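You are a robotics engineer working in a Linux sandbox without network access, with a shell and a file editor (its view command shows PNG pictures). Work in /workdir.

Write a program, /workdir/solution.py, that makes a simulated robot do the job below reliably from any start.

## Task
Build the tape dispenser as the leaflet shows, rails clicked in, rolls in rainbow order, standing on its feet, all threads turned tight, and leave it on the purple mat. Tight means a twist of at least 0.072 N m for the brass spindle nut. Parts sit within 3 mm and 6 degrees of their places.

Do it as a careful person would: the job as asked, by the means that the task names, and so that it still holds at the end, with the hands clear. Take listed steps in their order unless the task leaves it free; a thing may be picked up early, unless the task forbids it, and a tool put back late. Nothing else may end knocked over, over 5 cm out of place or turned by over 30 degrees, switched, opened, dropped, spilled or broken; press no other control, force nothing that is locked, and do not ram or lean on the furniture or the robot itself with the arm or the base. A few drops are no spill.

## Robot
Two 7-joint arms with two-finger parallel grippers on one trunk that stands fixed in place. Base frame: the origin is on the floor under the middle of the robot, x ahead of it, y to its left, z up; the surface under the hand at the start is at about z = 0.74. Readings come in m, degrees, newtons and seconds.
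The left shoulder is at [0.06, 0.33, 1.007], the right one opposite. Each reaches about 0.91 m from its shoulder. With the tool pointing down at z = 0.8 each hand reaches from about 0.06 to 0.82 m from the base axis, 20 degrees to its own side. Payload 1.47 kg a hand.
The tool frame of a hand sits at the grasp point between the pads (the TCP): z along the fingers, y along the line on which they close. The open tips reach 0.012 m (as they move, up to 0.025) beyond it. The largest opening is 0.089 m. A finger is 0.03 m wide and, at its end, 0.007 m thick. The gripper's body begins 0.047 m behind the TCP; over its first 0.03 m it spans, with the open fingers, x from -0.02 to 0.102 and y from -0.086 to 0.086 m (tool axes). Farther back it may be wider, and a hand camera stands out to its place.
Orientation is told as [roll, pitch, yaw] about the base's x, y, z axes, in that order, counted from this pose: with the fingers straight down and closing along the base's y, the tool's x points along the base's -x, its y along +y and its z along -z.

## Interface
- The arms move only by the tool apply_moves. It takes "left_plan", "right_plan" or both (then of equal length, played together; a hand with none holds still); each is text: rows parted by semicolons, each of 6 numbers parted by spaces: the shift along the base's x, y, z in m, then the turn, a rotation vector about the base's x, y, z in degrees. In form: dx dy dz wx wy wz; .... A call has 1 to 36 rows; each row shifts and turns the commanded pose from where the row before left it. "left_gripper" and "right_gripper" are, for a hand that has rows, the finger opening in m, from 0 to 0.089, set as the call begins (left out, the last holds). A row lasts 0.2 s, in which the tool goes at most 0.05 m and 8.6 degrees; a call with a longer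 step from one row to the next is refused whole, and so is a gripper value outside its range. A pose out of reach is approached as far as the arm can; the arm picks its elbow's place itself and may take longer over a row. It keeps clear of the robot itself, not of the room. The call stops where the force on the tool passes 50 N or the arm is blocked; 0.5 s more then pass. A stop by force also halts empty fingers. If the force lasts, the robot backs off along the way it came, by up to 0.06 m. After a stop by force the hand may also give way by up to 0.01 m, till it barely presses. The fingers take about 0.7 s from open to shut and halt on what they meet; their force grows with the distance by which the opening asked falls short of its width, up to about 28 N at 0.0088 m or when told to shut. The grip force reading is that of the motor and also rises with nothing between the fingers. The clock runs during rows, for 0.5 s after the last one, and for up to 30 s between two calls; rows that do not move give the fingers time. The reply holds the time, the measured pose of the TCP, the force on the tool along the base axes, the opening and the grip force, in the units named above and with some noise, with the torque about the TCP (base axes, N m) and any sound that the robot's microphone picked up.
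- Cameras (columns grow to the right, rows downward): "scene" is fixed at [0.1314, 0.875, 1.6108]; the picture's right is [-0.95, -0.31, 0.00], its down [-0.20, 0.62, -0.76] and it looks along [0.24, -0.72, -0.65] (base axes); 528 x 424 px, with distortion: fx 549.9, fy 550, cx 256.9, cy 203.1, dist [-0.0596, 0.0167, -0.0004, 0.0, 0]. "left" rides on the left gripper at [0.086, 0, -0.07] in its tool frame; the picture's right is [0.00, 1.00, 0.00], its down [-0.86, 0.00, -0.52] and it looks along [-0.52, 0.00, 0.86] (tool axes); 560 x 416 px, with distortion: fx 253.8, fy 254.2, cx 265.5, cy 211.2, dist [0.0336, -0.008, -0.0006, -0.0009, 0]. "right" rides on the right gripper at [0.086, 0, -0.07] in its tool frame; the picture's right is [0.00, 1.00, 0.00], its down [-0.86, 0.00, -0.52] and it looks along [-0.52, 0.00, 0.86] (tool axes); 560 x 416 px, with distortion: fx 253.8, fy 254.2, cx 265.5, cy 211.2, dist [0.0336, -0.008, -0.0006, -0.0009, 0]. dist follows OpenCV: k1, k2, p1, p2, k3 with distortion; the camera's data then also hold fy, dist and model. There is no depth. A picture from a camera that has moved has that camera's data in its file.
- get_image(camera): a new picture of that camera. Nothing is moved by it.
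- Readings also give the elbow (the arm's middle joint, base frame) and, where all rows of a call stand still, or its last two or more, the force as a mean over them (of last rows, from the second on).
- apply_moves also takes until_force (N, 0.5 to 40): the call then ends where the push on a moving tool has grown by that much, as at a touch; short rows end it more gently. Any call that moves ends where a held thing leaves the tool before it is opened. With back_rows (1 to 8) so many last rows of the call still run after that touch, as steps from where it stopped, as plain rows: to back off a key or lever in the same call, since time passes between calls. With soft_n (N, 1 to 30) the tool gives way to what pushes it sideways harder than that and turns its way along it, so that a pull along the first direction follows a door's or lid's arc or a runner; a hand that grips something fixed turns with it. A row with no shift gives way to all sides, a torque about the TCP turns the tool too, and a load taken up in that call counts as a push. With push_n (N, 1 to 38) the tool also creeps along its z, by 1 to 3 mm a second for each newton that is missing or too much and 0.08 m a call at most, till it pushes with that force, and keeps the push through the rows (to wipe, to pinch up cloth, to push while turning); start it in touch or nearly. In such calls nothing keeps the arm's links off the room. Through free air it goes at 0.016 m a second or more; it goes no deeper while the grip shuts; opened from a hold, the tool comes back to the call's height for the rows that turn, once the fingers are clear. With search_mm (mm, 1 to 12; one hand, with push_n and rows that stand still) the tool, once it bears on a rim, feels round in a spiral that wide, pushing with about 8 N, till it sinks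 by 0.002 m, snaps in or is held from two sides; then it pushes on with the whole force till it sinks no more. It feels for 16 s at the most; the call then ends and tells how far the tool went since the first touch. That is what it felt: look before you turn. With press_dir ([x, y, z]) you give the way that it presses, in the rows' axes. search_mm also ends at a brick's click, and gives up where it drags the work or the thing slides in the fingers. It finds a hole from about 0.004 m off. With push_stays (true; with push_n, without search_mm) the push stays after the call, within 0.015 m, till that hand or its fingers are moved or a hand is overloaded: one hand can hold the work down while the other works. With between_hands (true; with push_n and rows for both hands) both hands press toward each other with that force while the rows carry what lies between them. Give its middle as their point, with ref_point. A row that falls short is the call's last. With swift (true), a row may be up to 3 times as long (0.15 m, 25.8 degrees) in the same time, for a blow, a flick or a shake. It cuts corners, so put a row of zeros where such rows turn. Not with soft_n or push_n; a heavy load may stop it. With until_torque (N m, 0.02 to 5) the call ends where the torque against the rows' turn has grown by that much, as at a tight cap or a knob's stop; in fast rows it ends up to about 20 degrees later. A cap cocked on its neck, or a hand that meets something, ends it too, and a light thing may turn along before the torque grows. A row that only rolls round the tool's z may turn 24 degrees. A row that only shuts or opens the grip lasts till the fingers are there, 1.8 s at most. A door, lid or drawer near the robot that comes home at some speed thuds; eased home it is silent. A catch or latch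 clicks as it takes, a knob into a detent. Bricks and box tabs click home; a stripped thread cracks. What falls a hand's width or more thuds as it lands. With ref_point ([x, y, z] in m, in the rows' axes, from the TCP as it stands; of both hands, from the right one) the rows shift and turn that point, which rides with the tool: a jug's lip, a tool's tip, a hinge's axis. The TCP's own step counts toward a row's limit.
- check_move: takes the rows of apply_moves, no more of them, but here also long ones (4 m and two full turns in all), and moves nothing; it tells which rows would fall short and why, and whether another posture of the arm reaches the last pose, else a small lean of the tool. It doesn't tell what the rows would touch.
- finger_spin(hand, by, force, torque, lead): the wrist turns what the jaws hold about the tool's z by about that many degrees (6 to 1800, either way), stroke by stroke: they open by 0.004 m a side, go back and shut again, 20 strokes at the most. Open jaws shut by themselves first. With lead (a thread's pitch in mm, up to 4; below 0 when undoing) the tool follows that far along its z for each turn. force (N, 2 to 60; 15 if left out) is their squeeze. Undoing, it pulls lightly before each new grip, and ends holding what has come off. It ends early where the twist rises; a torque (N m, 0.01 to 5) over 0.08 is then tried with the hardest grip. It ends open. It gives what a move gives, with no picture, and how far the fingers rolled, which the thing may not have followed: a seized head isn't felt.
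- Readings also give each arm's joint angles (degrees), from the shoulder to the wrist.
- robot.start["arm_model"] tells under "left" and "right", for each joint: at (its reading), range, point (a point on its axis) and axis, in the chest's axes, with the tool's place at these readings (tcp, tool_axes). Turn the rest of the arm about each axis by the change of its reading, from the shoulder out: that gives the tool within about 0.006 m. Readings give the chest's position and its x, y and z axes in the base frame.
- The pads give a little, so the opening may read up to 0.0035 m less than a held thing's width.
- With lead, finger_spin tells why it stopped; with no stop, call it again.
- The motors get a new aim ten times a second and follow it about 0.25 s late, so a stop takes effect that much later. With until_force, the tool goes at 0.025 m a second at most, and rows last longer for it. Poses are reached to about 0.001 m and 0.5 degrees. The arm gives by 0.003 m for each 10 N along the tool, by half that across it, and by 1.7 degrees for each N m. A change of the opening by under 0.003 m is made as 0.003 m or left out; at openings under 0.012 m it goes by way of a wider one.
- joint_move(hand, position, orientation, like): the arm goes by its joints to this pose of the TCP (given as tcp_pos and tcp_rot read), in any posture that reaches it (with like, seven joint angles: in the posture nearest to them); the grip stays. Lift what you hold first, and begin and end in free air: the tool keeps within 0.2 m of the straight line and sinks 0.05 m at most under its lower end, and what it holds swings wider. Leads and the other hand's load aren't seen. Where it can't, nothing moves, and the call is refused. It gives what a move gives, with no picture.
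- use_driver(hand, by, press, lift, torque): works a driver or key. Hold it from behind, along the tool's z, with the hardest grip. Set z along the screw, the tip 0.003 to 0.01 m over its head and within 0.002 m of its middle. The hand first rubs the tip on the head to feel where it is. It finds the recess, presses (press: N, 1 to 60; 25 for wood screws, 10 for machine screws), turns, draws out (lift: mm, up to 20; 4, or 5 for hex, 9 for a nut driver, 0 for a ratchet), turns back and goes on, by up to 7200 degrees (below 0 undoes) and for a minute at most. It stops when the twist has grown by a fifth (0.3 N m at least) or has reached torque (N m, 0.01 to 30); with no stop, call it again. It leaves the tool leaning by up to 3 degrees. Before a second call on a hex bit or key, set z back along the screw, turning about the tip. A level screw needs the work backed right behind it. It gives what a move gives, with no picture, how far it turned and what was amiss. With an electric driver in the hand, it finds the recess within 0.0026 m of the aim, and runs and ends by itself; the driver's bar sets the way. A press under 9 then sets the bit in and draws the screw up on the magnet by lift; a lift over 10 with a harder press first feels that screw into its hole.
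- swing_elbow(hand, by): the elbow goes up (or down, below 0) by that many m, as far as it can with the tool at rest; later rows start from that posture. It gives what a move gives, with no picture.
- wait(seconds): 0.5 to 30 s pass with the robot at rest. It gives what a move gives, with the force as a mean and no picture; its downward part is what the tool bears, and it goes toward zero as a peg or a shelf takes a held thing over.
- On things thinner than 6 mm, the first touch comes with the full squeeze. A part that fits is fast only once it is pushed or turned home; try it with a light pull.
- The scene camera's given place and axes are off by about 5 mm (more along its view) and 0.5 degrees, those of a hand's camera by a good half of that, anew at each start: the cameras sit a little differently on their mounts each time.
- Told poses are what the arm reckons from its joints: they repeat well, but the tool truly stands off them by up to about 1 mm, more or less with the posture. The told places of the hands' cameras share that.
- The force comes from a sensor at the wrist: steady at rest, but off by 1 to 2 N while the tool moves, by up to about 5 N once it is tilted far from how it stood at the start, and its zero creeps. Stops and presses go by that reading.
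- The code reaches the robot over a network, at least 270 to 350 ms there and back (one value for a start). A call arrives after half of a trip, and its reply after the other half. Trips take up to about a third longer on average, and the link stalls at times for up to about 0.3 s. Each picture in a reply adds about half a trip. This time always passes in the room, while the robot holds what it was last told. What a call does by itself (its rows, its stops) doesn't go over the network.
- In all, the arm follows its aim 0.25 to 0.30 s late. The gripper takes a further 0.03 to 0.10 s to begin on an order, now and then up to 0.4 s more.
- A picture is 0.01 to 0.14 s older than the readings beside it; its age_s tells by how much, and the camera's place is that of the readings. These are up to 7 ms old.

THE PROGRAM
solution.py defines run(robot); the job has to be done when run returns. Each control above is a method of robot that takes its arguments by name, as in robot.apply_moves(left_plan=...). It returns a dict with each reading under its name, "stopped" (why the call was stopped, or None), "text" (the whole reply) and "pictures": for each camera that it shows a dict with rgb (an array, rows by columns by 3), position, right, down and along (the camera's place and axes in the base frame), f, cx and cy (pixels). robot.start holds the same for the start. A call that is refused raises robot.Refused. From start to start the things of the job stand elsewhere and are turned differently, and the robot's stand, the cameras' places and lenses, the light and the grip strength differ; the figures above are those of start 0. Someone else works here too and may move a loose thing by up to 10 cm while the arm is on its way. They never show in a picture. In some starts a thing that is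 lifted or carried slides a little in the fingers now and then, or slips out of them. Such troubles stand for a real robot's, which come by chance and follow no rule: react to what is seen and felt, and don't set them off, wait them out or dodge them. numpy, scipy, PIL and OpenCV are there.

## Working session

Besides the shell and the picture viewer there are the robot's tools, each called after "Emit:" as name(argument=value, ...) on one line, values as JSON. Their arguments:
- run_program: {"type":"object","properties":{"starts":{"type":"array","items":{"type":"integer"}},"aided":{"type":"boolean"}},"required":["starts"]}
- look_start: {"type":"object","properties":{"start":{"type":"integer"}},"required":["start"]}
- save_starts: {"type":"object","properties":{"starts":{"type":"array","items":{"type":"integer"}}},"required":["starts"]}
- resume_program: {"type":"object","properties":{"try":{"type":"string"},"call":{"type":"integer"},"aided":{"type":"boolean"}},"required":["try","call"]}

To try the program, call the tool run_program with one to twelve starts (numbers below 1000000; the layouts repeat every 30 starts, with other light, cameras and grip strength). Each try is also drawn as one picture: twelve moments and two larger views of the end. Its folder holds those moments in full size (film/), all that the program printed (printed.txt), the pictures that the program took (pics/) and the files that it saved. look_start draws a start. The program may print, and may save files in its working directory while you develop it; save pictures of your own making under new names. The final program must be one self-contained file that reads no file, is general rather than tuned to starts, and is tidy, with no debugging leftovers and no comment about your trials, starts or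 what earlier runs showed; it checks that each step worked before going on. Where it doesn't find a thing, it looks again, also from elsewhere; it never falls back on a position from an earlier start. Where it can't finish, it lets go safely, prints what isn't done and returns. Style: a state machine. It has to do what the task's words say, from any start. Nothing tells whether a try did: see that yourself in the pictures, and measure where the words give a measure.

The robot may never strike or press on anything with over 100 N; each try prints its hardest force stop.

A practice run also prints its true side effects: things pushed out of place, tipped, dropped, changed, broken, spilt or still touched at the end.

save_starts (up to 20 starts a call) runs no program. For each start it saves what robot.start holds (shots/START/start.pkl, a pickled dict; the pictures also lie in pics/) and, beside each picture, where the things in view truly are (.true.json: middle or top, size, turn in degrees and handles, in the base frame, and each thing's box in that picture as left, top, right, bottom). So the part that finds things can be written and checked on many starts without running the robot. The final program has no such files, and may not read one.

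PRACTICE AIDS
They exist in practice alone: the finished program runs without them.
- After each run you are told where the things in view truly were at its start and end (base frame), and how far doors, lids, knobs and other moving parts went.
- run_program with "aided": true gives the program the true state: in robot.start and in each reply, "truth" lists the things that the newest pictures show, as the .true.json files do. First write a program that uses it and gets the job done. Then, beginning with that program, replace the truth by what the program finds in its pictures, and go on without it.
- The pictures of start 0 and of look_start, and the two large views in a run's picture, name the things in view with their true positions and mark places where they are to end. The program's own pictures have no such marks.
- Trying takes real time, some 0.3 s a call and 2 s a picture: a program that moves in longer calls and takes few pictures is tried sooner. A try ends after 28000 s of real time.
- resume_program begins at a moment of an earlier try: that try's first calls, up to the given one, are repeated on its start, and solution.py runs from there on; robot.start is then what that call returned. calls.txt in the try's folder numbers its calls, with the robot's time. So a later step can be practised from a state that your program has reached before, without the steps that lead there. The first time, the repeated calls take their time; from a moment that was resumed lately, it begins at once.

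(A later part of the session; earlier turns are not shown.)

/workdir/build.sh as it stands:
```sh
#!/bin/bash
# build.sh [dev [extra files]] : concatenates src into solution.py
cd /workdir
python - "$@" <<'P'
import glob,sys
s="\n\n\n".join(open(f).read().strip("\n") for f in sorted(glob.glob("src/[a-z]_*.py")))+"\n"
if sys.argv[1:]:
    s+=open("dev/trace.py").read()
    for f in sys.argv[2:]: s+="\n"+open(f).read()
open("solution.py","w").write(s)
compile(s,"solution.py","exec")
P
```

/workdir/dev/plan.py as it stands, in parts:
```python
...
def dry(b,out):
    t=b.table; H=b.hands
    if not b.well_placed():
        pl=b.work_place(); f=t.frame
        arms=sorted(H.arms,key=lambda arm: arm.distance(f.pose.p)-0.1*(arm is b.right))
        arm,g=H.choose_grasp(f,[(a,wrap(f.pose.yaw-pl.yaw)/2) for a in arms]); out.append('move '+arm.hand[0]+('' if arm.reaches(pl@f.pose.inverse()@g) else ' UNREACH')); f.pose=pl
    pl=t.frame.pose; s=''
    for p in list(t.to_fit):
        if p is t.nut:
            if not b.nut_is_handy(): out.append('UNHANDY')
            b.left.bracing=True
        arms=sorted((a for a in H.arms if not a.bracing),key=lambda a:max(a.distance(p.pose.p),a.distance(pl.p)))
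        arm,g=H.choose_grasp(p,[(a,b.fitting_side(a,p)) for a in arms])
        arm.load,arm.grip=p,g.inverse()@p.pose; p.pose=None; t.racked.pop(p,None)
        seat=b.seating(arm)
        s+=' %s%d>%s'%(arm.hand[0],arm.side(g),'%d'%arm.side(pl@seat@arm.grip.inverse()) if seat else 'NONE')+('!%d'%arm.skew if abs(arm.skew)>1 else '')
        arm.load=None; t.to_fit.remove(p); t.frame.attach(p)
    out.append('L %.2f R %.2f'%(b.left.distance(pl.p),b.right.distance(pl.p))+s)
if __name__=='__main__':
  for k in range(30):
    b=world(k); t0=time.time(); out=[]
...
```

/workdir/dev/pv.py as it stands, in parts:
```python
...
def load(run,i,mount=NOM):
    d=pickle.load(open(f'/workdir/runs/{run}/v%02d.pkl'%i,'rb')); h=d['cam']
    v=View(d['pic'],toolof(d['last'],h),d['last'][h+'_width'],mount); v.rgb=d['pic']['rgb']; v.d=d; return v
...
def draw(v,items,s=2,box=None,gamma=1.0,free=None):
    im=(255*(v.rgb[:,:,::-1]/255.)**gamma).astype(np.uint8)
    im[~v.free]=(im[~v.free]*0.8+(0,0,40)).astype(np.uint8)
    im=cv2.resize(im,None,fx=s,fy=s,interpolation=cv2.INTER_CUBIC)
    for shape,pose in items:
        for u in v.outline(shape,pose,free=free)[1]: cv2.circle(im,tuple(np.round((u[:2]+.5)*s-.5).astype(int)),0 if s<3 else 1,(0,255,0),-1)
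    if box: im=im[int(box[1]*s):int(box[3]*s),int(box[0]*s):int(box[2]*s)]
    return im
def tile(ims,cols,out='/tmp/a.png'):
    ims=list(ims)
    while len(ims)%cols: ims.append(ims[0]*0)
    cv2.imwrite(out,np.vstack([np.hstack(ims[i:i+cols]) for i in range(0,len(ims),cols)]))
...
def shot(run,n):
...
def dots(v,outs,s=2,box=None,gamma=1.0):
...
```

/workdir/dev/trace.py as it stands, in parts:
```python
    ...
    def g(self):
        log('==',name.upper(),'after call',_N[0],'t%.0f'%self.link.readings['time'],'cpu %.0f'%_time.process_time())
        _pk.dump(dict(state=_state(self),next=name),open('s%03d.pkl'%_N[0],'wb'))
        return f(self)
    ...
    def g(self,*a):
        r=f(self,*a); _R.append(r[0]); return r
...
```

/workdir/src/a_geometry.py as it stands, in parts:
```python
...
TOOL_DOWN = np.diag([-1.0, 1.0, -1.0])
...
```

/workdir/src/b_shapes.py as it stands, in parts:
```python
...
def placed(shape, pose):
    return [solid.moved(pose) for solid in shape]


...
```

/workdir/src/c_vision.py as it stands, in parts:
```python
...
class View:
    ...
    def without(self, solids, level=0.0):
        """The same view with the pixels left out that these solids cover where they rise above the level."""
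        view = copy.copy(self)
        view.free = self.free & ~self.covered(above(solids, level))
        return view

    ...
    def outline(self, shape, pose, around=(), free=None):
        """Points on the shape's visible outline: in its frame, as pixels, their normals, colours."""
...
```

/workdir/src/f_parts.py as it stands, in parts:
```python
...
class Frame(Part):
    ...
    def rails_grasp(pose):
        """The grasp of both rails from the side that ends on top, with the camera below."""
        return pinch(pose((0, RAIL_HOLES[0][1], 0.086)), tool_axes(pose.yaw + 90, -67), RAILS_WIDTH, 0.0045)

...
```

```bash
cd /workdir; cat dev/mkstate.py; cat dev/tr.sh; ls runs dev old
```

```text
# mkstate.py RUN N : writes dev/_state.py with restore(robot) for resume_program at call N (a state boundary sNNN.pkl)
import pickle,glob,sys,os,numpy as np
run,n=sys.argv[1],int(sys.argv[2]); R=glob.glob('/workdir/runs/%s*'%run)[0]
f=R+'/s%03d.pkl'%n
if not os.path.exists(f): f=R+'/v%03d.pkl'%n
d=pickle.load(open(f,'rb'))
def plain(x):
    if isinstance(x,dict): return {k:plain(v) for k,v in x.items()}
    if isinstance(x,(tuple,list)): return [plain(v) for v in x]
    if isinstance(x,np.ndarray): return np.round(x.astype(float),8).tolist()
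    if isinstance(x,np.generic): return x.item()
    return x
model=pickle.load(open(R+'/start.pkl','rb'))['arm_model']
open('/workdir/dev/_state.py','w').write('''
_ST=%r
_MODEL=%r
def restore(robot):
    robot.start['arm_model']=_MODEL
    _N[0]=%d
    b=Builder(robot); t=b.table; t.mat=np.array(_ST['mat'],np.float32)
    P=lambda x: x and Pose(*x)
    names={p.name:p for p in t.parts}; b.approved=P(_ST['approved'])
    for k in _ST['fitted']: t.attach(names[k])
    for p in t.parts: p.pose=P(_ST['parts'][p.name]); p.last_seen=P(_ST['seen'][p.name]); p.stray=p.name in _ST['stray']
    t.racked={p:o for p,o in t.racked.items() if p.name in _ST['racked']}
    for a in b.hands.arms:
        s=_ST['arms'][a.hand]
        a.mount,a.tuned,a.load,a.grip,a.bracing,a.target=P(s['mount']),s['tuned'],s['load'] and names[s['load']],P(s['grip']),s['bracing'],P(s['target'])
        a.span=s['span']
        if a.load: a.load.held=True
    return b
def run(robot):
    restore(robot).run(State[%r])
'''%(plain(d['state']),plain(model),n,d.get('next','recover').upper()))
print(d.get('next'))
#!/bin/bash
# tr.sh RUN [width] : trace without the plain moves
grep -E '^(#|==|   )|LOOK|stopped|heard|REFUSED' /workdir/runs/$1/trace.txt | sed -E 's/ q \[[^]]*\]//; s/stopped in row ([0-9]+) \((left|right) hand\): the force on the tool changed by as much as was asked.*/STOP-F \1/' | cut -c1-${2:-210}
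dev:
_state.py
cam.py
dv.py
e1.py
e10.py
e11.py
e2.py
e3.py
e4.py
e5.py
e6.py
e7.py
e8.py
e9.py
fit.py
geo_fit.py
kin.py
lib0.py
lib1.py
mkstate.py
model0.py
plan.py
pv.py
tr.sh
trace.py

old:
src_018
src_v1

runs:
003_start0
004_start0
005_start0
006_start0
007_start0
008_start0
009_start0
010_start0
011_start0
012_start0
013_start0
014_start0
015_start0
016_start0
017_start0
018_start1
018_start11
018_start15
018_start6
019_start0
020_start16
020_start2
020_start7
```

```bash
cd /workdir && python - <<'P'
s=open('dev/plan.py').read()
s=s.replace("b.left.bracing=True\n","b.left.bracing=True; g=t.frame.rails_grasp(pl); b.link.readings=dict(b.link.readings,left_tcp_pos=g.p,left_tcp_rot=Rotation.from_matrix(g.R@TOOL_DOWN).as_euler('xyz',degrees=True),left_width=0.078)\n")
s=s.replace("for k in range(30):","for k in map(int,sys.argv[1:] or range(30)):")
open('dev/plan.py','w').write(s)
P
python dev/plan.py 15 22 0 1 10 && ./build.sh dev
```

```text
15 2.3s move r L 0.48 R 0.51 r-77>-74 r152>154 r-55>-48 l27>34 l31>34 r-51>-48 r-42>-43 l40>39 l36>39 r11>-48 r129>136
22 2.2s move r L 0.54 R 0.50 r-66>-64 r149>160 r-42>-37 l38>40 l42>40 r-54>-42 l29>35 l35>30 l32>30 r5>-43 r139>137
0 2.2s move r L 0.59 R 0.36 r-81>-90 r134>140 r-71>-65 r-61>-60 r-53>-65 r-65>-65 r-56>-60 r-57>-65 l21>17 r7>-63 r128>159
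1 2.1s move r L 0.58 R 0.33 r-93>-87 r137>136 r-65>-68 l14>24 r-77>-68 r-75>-63 r-66>-68 l12>24 l22>19 r8>-68 r130>146
10 2.1s move r L 0.60 R 0.30 r-88>-83 r143>139 r-62>-65 r-69>-65 r-75>-65 r-72>-70 r-63>-65 r-65>-70 l12>16 r13>-67 r136>149
```

Emit:
run_program(starts=[1], aided=true)

```text
start 1: the program ran to its end; ended at 688 s after 295 calls; force stops 0; side effects: none; picture: runs/021_start1/film.png
truly, at the start (base frame, m): purple mat top [0.419, -0.203, 0.752], turned -90.0 degrees; dispenser frame middle [0.464, -0.206, 0.822], turned -90.0 degrees; red washi roll middle [0.424, -0.068, 0.759], turned 90.0 degrees; orange washi roll middle [0.509, 0.072, 0.759], turned 90.0 degrees; yellow washi roll middle [0.424, 0.072, 0.759], turned 90.0 degrees; green washi roll middle [0.509, -0.068, 0.759], turned 90.0 degrees; teal washi roll middle [0.509, 0.002, 0.759], turned 90.0 degrees; blue washi roll middle [0.423, 0.142, 0.759], turned 90.0 degrees; purple washi roll middle [0.508, 0.142, 0.759], turned 90.0 degrees; end plate middle [0.415, -0.386, 0.758], turned -90.0 degrees; tape rail middle [0.535, -0.425, 0.819], turned 90.0 degrees; tape rail middle [0.535, -0.481, 0.819], turned 90.0 degrees; brass spindle nut middle [0.425, -0.503, 0.759], turned 90.0 degrees; purple project board middle [0.419, -0.203, 0.764], turned -90.0 degrees; black washi roll middle [0.424, 0.002, 0.759], turned 90.0 degrees; dispenser leaflet middle [0.757, -0.121, 0.873], turned -90.0 degrees
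truly, at the end (base frame, m): purple mat top [0.419, -0.203, 0.752], turned -90.0 degrees; dispenser frame middle [0.346, -0.172, 0.779], turned 91.0 degrees; red washi roll middle [0.379, -0.132, 0.781], turned 140.0 degrees; orange washi roll middle [0.37, -0.144, 0.781], turned 141.0 degrees; yellow washi roll middle [0.36, -0.155, 0.781], turned 140.0 degrees; green washi roll middle [0.35, -0.167, 0.781], turned 140.0 degrees; teal washi roll middle [0.341, -0.179, 0.781], turned 141.0 degrees; blue washi roll middle [0.331, -0.19, 0.781], turned 141.0 degrees; purple washi roll middle [0.321, -0.202, 0.78], turned -44.0 degrees; end plate middle [0.311, -0.214, 0.779], turned 49.0 degrees; tape rail middle [0.374, -0.19, 0.767], turned 140.0 degrees; tape rail middle [0.323, -0.148, 0.767], turned 140.0 degrees; brass spindle nut middle [0.303, -0.224, 0.781], turned 140.0 degrees; purple project board middle [0.419, -0.203, 0.764], turned -90.0 degrees; letter b peg middle [0.528, -0.763, 0.764], turned -180.0 degrees
45 The first rail is on.
61 The second rail is on.
78 The red roll is on.
87 Setback: the orange roll slipped out of the fingers.
107 The orange roll is on.
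124 The yellow roll is on.
140 The green roll is on.
157 The teal roll is on.
173 The blue roll is on.
195 The purple roll is on.
219 The end plate is on.
284 The nut is on.
295 Done: the dispenser stands on its feet on the mat.
```

View /workdir/runs/021_start1/film.png

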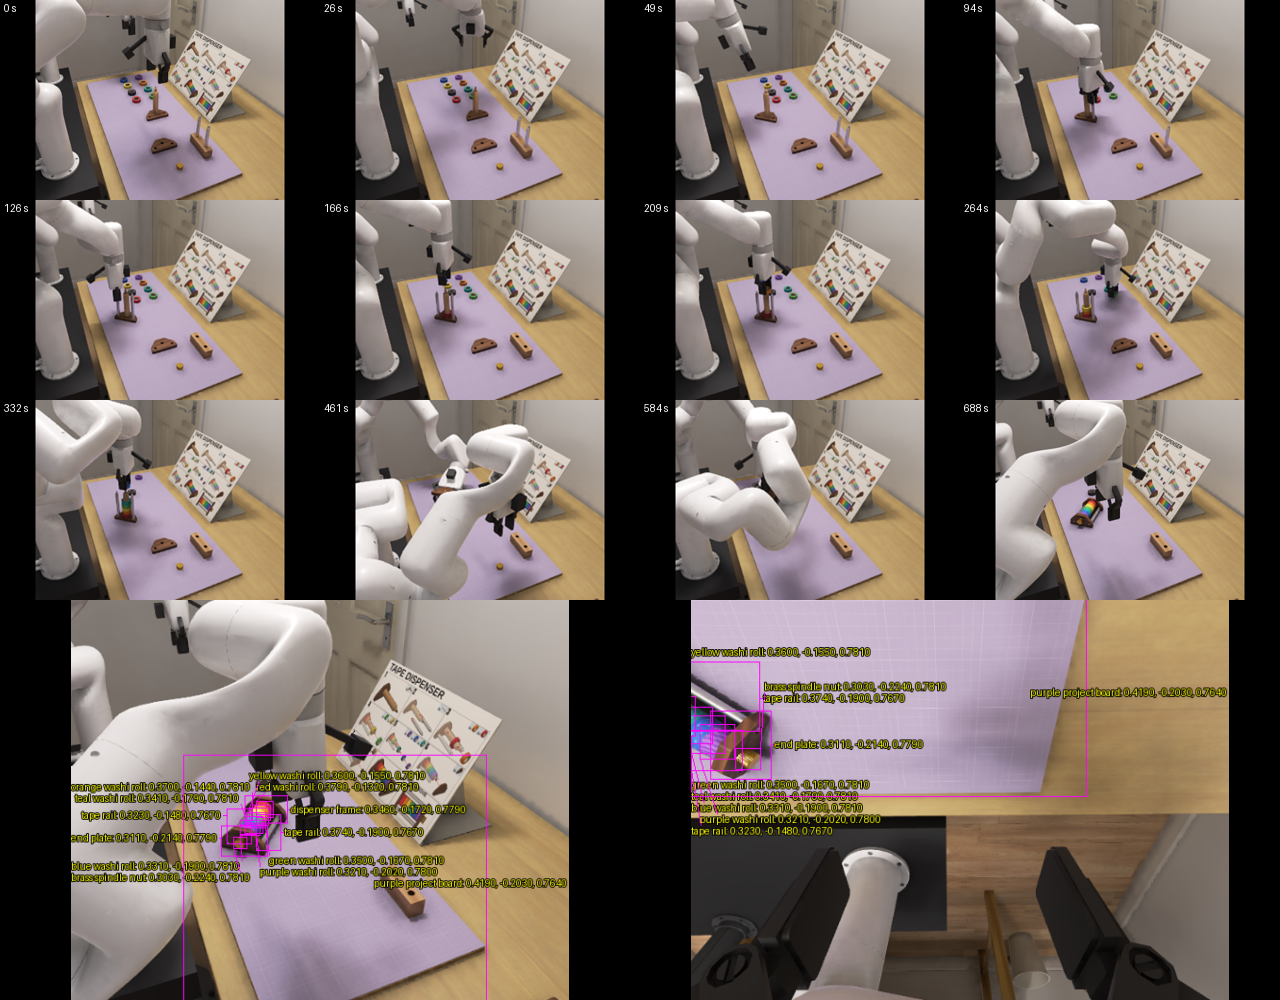

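```bash
cd /workdir && dev/tr.sh 021_start1 190 | grep -v '^==' | head -170
```

```text
   calibrate 0.98 242 [0.4 0.9 4.3] [ 0.07 -0.1   0.04]
   calibrate 0.97 245 [1.6 0.7 2.2] [-0.09  0.02  0.02]
6 LOOK right None 
   settle frame True 0.96 0.95  [ 0.4657 -0.2029  0.752 ] err [-1.8 -0.1 -0.5] tilt 0/0.0 yaw 0.0/0.6
   settle red roll True 0.97  [ 0.4262 -0.0676  0.752 ] err [-2.2 -0.4 -0.5] tilt 0/0.0
   settle orange roll True 0.96  [0.5106 0.0731 0.752 ] err [-1.6 -1.1 -0.5] tilt 0/0.0
   settle yellow roll True 0.94  [0.4252 0.0725 0.752 ] err [-1.2 -0.5 -0.5] tilt 0/0.0
   settle green roll True 0.95  [ 0.5109 -0.0674  0.752 ] err [-1.9 -0.6 -0.5] tilt 0/0.0
   settle teal roll True 0.94  [0.5108 0.0027 0.752 ] err [-1.8 -0.7 -0.5] tilt 0/0.0
   settle blue roll True 0.96  [0.425  0.1425 0.752 ] err [-2.  -0.5 -0.5] tilt 0/0.0
   settle purple roll True 0.92  [0.5101 0.143  0.752 ] err [-2.1 -1.  -0.5] tilt 0/0.0
   settle end plate True 0.88 0.88  [ 0.4169 -0.3835  0.752 ] err [-1.9  0.5  0. ] tilt 0/0.0 yaw 0.0/0.1
8 LOOK right None 
   settle rail block True 0.91  [ 0.5373 -0.4525  0.752 ] (unseen)
   settle nut True 0.96  [ 0.4272 -0.503   0.752 ] err [-2.3 -0.   0. ] tilt 0/0.0
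10 LOOK right None 
12 LOOK right None 
   settle black roll True 0.78 0.78  [0.4244 0.0045 0.752 ] err [-0.4 -2.5 -0.5] tilt 0/0.0
14 LOOK right None 
   settle frame True 0.89 raw 0.89 moved [-1.1  1.1  0. ] err [-0.7 -1.2 -0.5] tilt 0/0.0 yaw 0.0/0.2
20 t43 apply r 12 {'until_force': 4} [0.3508, -0.1694, 0.8666] [-0.1, 0.0, 170.3] F [0.2, -0.3, 0.8] T [0.03, 0.02, 0.0] w 0.0227 28.0 STOP-F 12
24 LOOK right None 
   settle frame False    
26 LOOK right None 
   settle frame True 0.88 0.87  [ 0.3495 -0.1673  0.752 ] err [-0.6 -2.4 -0.5] tilt 0/0.0 yaw -40.0/-39.6
28 LOOK right None 
   settle frame True 0.87 raw 0.87 moved [ 0.4 -4.   0. ] err [-0.9  1.6 -0.5] tilt 0/0.0 yaw -40.0/-39.7
30 LOOK right None 
   settle frame True 0.87 raw 0.87 moved [-2.1  3.   0. ] err [ 1.1 -1.4 -0.5] tilt 0/0.0 yaw -40.0/-39.8
   calibrate 0.94 907 [ 1.5 -0.3  2.6] [-0.68  0.09  0.03]
32 LOOK right None 
   settle rail block True 0.82 raw 0.82 moved [-2.3  0.5  0. ] (unseen)
39 LOOK right first rail err [ 0.4 -0.1  0.6] tilt 0/0.1
   gauge first rail 0.98 0.98 0.97 0.44 93 [-0.  -0.  -0.5] [ 0.1 -0.2  0. ] err [ 0.4 -0.4  0.1] tilt 0/0.2
   settle frame True 1.00 raw 1.00 moved [-0.3  0.7  0. ] err [ 0.4 -0.5 -0.5] tilt 0/0.0 yaw -40.0/-39.6
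43 t95 apply r 4 {} [0.3656, -0.2004, 0.8657] [0.2, 0.1, 115.2] F [-4.1, -1.3, 15.8] T [-0.15, 0.28, 0.0] w 0.0115 28.3  ['heard: snap']
# The first rail is on.
47 LOOK right None 
   settle rail block True 0.95 raw 0.95 moved [-0.  -0.9  0. ] (unseen)
53 LOOK right second rail err [-0.2  0.1  0. ] tilt 0/0.1
   gauge second rail 0.98 0.98 0.98 0.54 99 [ 0.1 -0.1 -0.1] [-0.1 -0.1 -0. ] err [-0.2  0.1 -0.1] tilt 0/0.2
   settle frame True 0.96 raw 0.96 moved [ 0.1 -0.9  0. ] err [ 0.2 -0.6 -0.5] tilt 0/0.0 yaw -40.0/-39.6
59 t129 apply r 2 {} [0.3149, -0.1595, 0.8662] [0.0, -0.4, -9.9] F [-3.3, -3.5, 19.3] T [-0.27, 0.08, -0.02] w 0.012 27.9  ['heard: snap']
# The second rail is on.
63 LOOK right None 
   settle red roll True 0.99 raw 0.99 moved [-3.3  0.2  0. ] err [ 1.1 -0.5 -0.5] tilt 0/0.0
65 LOOK right None 
   settle red roll True 0.96 raw 0.96 moved [-0.2 -0.1  0. ] err [ 1.3 -0.5 -0.5] tilt 0/0.0
71 LOOK right red roll err [ 1.3 -0.1 -0.3] tilt 0/0.1
   gauge red roll 0.87 0.90 0.90 0.91 174 [ 1.   0.  -0.5] [ 0.  -0.1 -0. ] err [ 0.5  0.5 -0.8] tilt 0/0.2
   settle frame True 0.88 raw 0.88 moved [-0.8  0.2  0. ] err [-0.   0.1 -0.5] tilt 0/0.0 yaw -40.0/-39.7
78 LOOK right None 
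   settle red roll True 0.93 raw 0.93 moved [-0.7  0.   0.8] err [ 0.8 -0.2 -1.3] tilt 0/0.1
# The red roll is on.
   settle frame True 0.88 raw 0.88 moved [-0.3  0.2  0. ] err [ 0.3 -0.1 -0.5] tilt 0/0.0 yaw -40.0/-39.7
80 LOOK right None 
   settle orange roll True 0.94 raw 0.94 moved [-3.  -0.2  0. ] err [ 1.4 -0.9 -0.5] tilt 0/0.0
82 LOOK right None 
   settle orange roll True 0.92 raw 0.92 moved [-0.  -0.3  0. ] err [ 1.4 -0.7 -0.5] tilt 0/0.0
87 t182 apply r 17 {} [0.4721, 0.0224, 0.8123] [-0.4, 0.2, 147.2] F [0.5, 0.0, 0.3] T [0.0, 0.06, 0.0] w 0.0 19.7 stopped in row 4 (right hand): the held thing left the tool; the commanded p
# Setback: the orange roll slipped out of the fingers.
90 LOOK right None 
   settle orange roll True 0.98 0.93 0.92  [0.5075 0.072  0.752 ] err [ 0.5  0.  -0.5] tilt 0/0.0
92 LOOK right None 
   settle orange roll True 0.91 0.96 0.90 raw 0.97 moved [-0.7  0.7  0. ] err [ 1.2 -0.6 -0.5] tilt 0/0.0
94 LOOK right None 
   settle orange roll True 0.89 0.91 0.89 raw 0.95 moved [ 0.3 -0.4  0. ] err [ 0.9 -0.3 -0.5] tilt 0/0.0
100 LOOK right orange roll err [ 1.5 -1.   0.5] tilt 0/0.2
   gauge orange roll 0.89 0.94 0.94 0.93 172 [ 0.7 -0.  -1. ] [-0.  -0.1 -0. ] err [ 1.  -0.6 -0.5] tilt 0/0.2
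   settle frame True 0.90 raw 0.90 moved [ 0.1 -0.1  0. ] err [ 0.1  0.1 -0.5] tilt 0/0.0 yaw -40.0/-39.7
107 LOOK right None 
   settle orange roll True 1.00 raw 1.00 moved [ 1.4  0.1 -0.4] err [-0.2 -0.3 -0.1] tilt 0/0.2
# The orange roll is on.
   settle frame True 0.88 raw 0.88 moved [ 0.2 -0.2  0. ] err [-0.1  0.3 -0.5] tilt 0/0.0 yaw -40.0/-39.7
109 LOOK right None 
   settle yellow roll True 0.95 raw 0.95 moved [-2.3 -0.3  0. ] err [ 1.1 -0.3 -0.5] tilt 0/0.0
111 LOOK right None 
   settle yellow roll True 0.97 raw 0.97 moved [0.1 0.1 0. ] err [ 1.  -0.3 -0.5] tilt 0/0.0
117 LOOK right yellow roll err [ 1.4  0.1 -0.2] tilt 0/0.3
   gauge yellow roll 0.96 0.98 0.98 0.99 174 [ 0.5 -0.  -0.6] [0. 0. 0.] err [ 0.9  0.4 -0.8] tilt 0/0.3
   settle frame True 0.89 raw 0.89 moved [-0.4 -0.   0. ] err [ 0.3  0.3 -0.5] tilt 0/0.0 yaw -40.0/-39.7
124 LOOK right None 
   settle yellow roll True 1.00 raw 1.00 moved [-0.1 -0.8  0.5] err [ 0.5 -0.2 -1. ] tilt 0/0.1
# The yellow roll is on.
   settle frame True 0.90 raw 0.90 moved [0.1 0.2 0. ] err [ 0.1  0.1 -0.5] tilt 0/0.0 yaw -40.0/-39.7
126 LOOK right None 
   settle green roll True 0.90 raw 0.90 moved [-2.4  0.2  0. ] err [ 0.4 -0.7 -0.5] tilt 0/0.0
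128 LOOK right None 
   settle green roll True 0.91 raw 0.91 moved [-0.3 -0.2  0. ] err [ 0.7 -0.5 -0.5] tilt 0/0.0
134 LOOK right green roll err [ 0.3 -0.7  0.1] tilt 0/0.2
   gauge green roll 0.90 0.91 0.92 0.91 167 [ 0.5 -0.  -0.7] [ 0. -0. -0.] err [-0.1 -0.4 -0.6] tilt 0/0.3
   settle frame True 0.87 raw 0.87 moved [ 0.2 -0.   0. ] err [-0.1  0.2 -0.5] tilt 0/0.0 yaw -40.0/-39.8
140 LOOK right None 
   settle green roll True 0.96 raw 0.96 moved [-0.2 -0.8  0.9] err [ 0.3 -0.3 -1.4] tilt 0/0.3
# The green roll is on.
   settle frame True 0.88 raw 0.88 moved [-0.2  0.1  0. ] err [ 0.1  0.  -0.5] tilt 0/0.0 yaw -40.0/-39.7
142 LOOK right None 
   settle teal roll True 0.94 raw 0.94 moved [-2.7 -0.1  0. ] err [ 0.9 -0.6 -0.5] tilt 0/0.0
144 LOOK right None 
   settle teal roll True 0.91 raw 0.91 moved [0.  0.2 0. ] err [ 0.9 -0.8 -0.5] tilt 0/0.0
150 LOOK right teal roll err [ 0.5 -0.1  0.5] tilt 0/0.3
   gauge teal roll 0.94 0.95 0.95 0.94 173 [ 0.6  0.  -0.9] [-0.  -0.1 -0. ] err [ 0.1  0.3 -0.4] tilt 0/0.3
   settle frame True 0.88 raw 0.88 moved [0. 0. 0.] err [ 0.1  0.  -0.5] tilt 0/0.0 yaw -40.0/-39.7
157 LOOK right None 
   settle teal roll True 0.98 raw 0.98 moved [ 0.3 -0.2  0.7] err [-0.2 -0.1 -1.2] tilt 0/0.1
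# The teal roll is on.
   settle frame True 0.90 raw 0.90 moved [-0.1 -0.2  0. ] err [ 0.1  0.2 -0.5] tilt 0/0.0 yaw -40.0/-39.8
159 LOOK right None 
   settle blue roll True 0.97 raw 0.97 moved [-2.6 -0.2  0. ] err [ 0.6 -0.3 -0.5] tilt 0/0.0
161 LOOK right None 
   settle blue roll True 0.90 raw 0.90 moved [-0.1 -0.1  0. ] err [ 0.7 -0.2 -0.5] tilt 0/0.0
167 LOOK right blue roll err [ 0.6 -0.5  3.9] tilt 0/0.1
   gauge blue roll 0.59 0.87 0.87 0.87 168 [ 1.3  0.  -4. ] [ 0. -0. -0.] err [-0.5  0.3 -0.1] tilt 0/0.1
   settle frame True 0.89 raw 0.89 moved [ 0.1 -0.4  0. ] err [ 0.   0.6 -0.5] tilt 0/0.0 yaw -40.0/-39.8
173 LOOK right None 
   settle blue roll True 0.98 raw 0.98 moved [-0.5 -0.3  0.3] err [ 0.6  0.5 -0.8] tilt 0/0.2
# The blue roll is on.
   settle frame True 0.90 raw 0.90 moved [-0.   0.3  0. ] err [ 0.   0.3 -0.5] tilt 0/0.0 yaw -40.0/-39.8
176 LOOK left None 
   settle frame True 0.87 raw 0.87 moved [0.2 0.4 0. ] err [-0.2 -0.  -0.5] tilt 0/0.0 yaw -40.0/-39.8
178 LOOK left None 
   settle frame True 0.87 raw 0.87 moved [ 0.6 -0.   0. ] err [-0.8  0.  -0.5] tilt 0/0.0 yaw -40.0/-39.6
   calibrate 0.95 1024 [0.9 0.7 4.4] [-0.06 -0.29  0.07]
180 LOOK left None 
   settle purple roll True 0.87 raw 0.87 moved [-1.6 -0.7  0. ] err [-0.5 -0.3 -0.5] tilt 0/0.0
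182 LOOK left None 
   settle purple roll True 0.91 raw 0.91 moved [-0.6 -0.2  0. ] err [ 0.1 -0.1 -0.5] tilt 0/0.0
188 LOOK left purple roll err [ 0.4 -0.5  0.2] tilt 0/0.1
   gauge purple roll 0.88 0.89 0.89 0.88 176 [ 0.3  0.  -0.4] [0.1 0.1 0. ] err [ 0.2 -0.3 -0.2] tilt 0/0.0
   settle frame True 0.85 raw 0.85 moved [-0.  -0.1  0. ] err [-0.4  0.1 -0.5] tilt 0/0.0 yaw -40.0/-39.9
195 LOOK left None 
   settle purple roll True 0.97 raw 0.97 moved [ 0.  -0.8 -0.1] err [ 0.7 -0.5 -0.4] tilt 0/0.7
# The purple roll is on.
   settle frame True 0.85 raw 0.85 moved [-0.3 -0.2  0. ] err [-0.2  0.2 -0.5] tilt 0/0.0 yaw -40.0/-39.8
198 LOOK right None 
   settle end plate True 0.97 raw 0.97 moved [-2.8 -0.1  0. ] err [1.  0.6 0. ] tilt 0/0.0 yaw 0.0/0.1
200 LOOK right None 
   settle end plate True 0.87 raw 0.87 moved [0.3 0.  0. ] err [0.7 0.6 0. ] tilt 0/0.0 yaw 0.0/0.2
206 LOOK right end plate err [ 0.3  0.4 -0.2] tilt 0/0.1 yaw -40.0/-39.7
   gauge end plate 0.60 0.73 0.75 0.72 209 [-0.7  0.3  1.1] [ 0.1 -1.6  0.5] err [1.1 0.2 0.9] tilt 0/1.6 yaw -40.0/-40.2
   settle frame True 0.78 raw 0.78 moved [ 0.2 -0.2  0. ] err [-0.3  0.4 -0.5] tilt 0/0.0 yaw -40.0/-39.7
210 t418 apply r 12 {'until_force': 5} [0.3463, -0.1716, 0.9061] [0.0, 1.5, 141.0] F [0.2, 0.0, -0.4] T [0.03, 0.09, 0.0] w 0.054 27.8 STOP-F 8
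213 t423 apply r 12 {'until_force': 5} [0.3478, -0.1724, 0.9079] [0.0, 1.5, 141.0] F [-0.5, -0.1, 0.1] T [0.04, 0.03, 0.0] w 0.054 27.9 STOP-F 7
216 t430 apply r 12 {'until_force': 5} [0.3455, -0.171, 0.8972] [0.0, 1.5, 140.9] F [0.6, -0.2, 0.6] T [-0.01, 0.1, 0.0] w 0.054 28.0 STOP-F 12
219 LOOK right None 
   settle end plate True 0.88 raw 0.88 moved [ 0.1  0.5 -0.8] err [ 0.6 -0.   0.9] tilt 0/0.2 yaw -39.0/-39.2
# The end plate is on.
   settle frame True 0.77 raw 0.77 moved [0.3 0.  0. ] err [ 0.4  0.4 -0.5] tilt 0/0.0 yaw -40.0/-39.8
222 LOOK left None 
   settle frame True 0.88 raw 0.88 moved [-0.7 -0.2  0. ] err [ 1.1  0.6 -0.5] tilt 0/0.0 yaw -40.0/-39.5
224 LOOK left None 
   settle frame True 0.80 raw 0.80 moved [-0.1  0.4  0. ] err [ 1.1  0.3 -0.5] tilt 0/0.0 yaw -40.0/-39.0
229 LOOK right None 
   settle nut True 0.96 raw 0.96 moved [-2.7 -1.3  0. ] err [0.3 1.2 0. ] tilt 0/0.0
231 LOOK right None 
   settle nut True 0.90 raw 0.90 moved [ 0.3 -0.1  0. ] err [-0.   1.3  0. ] tilt 0/0.0
237 LOOK right nut err [-0.9  0.4  0.2] tilt 0/0.0
   gauge nut 0.99 0.99 1.00 0.99 83 [0.1 0.  0.1] [ 0.  -0.1  0. ] err [-0.8  0.4  0.3] tilt 0/0.1
   settle frame True 0.73 raw 0.73 moved [0.2 0.3 0. ] err [-1.  -0.  -0.5] tilt 0/0.0 yaw -41.0/-40.3
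240 t482 apply r 10 {'until_force': 3} [0.3482, -0.17, 0.9188] [0.0, 0.1, 1.5] F [0.0, -0.1, 0.6] T [-0.03, 0.05, 0.0] w 0.0215 28.2 STOP-F 10
242 t492 apply r 6 {'until_force': 4} [0.3478, -0.1698, 0.9191] [0.1, 0.3, 73.9] F [-0.9, 0.4, -2.2] T [-0.02, 0.11, -0.01] w 0.0215 27.6 STOP-F 5
278 t641 apply r 18 {'until_torque': 0.06} [0.3486, -0.1692, 0.917] [-0.1, -0.1, 97.3] F [0.3, 0.7, 0.2] T [-0.02, 0.09, -0.07] w 0.0208 27.8 stopped in row 14 (right hand): the torque grew 
# The nut is on.
289 t666 apply l 5 {'until_force': 4} [0.333, -0.1869, 0.7793] [2.2, 22.7, -128.8] F [-0.3, -1.2, -0.1] T [0.13, -0.01, 0.04] w 0.0767 28.0 STOP-F 5
294 LOOK right None 
   settle frame True 0.92  [ 0.3913 -0.1177  0.782 ] err [ 0.  -0.3  0. ] tilt 90/90.0 yaw 181.0/-40.0
# Done: the dispenser stands on its feet on the mat.
```

```bash
cd /workdir && cp -r src old/src_021 && cat > /tmp/u1.py <<'P'
exec(open('/workdir/dev/pv.py').read())
R='021_start1'
ims=[]
v=shot(R,206); t=v.table
ims.append(dots(v,[v.outline(v.load.shape,v.tool@v.grip),v.without(placed(v.load.shape,v.tool@v.grip)).outline(t.frame.firm,t.frame.pose,placed(t.frame.loose,t.frame.pose))],3,(130,130,400,370),0.8))
v=shot(R,237); t=v.table
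ims.append(dots(v,[v.without(placed(v.load.shape,v.tool@v.grip)).outline(t.frame.firm,t.frame.pose,placed(t.frame.loose,t.frame.pose))],3,(130,130,400,370),0.8))
v=shot(R,219); t=v.table
ims.append(dots(v,[v.outline(t.frame.firm+placed(t.plate.shape,t.plate.seat),t.frame.pose,placed(t.frame.loose,t.frame.pose))],3,(130,130,400,370),0.8))
v=shot(R,24); ims.append(cv2.resize(draw(v,[]),(810,720)))
tile(ims,2)
P
python /tmp/u1.py
```

```text
(no output)
```

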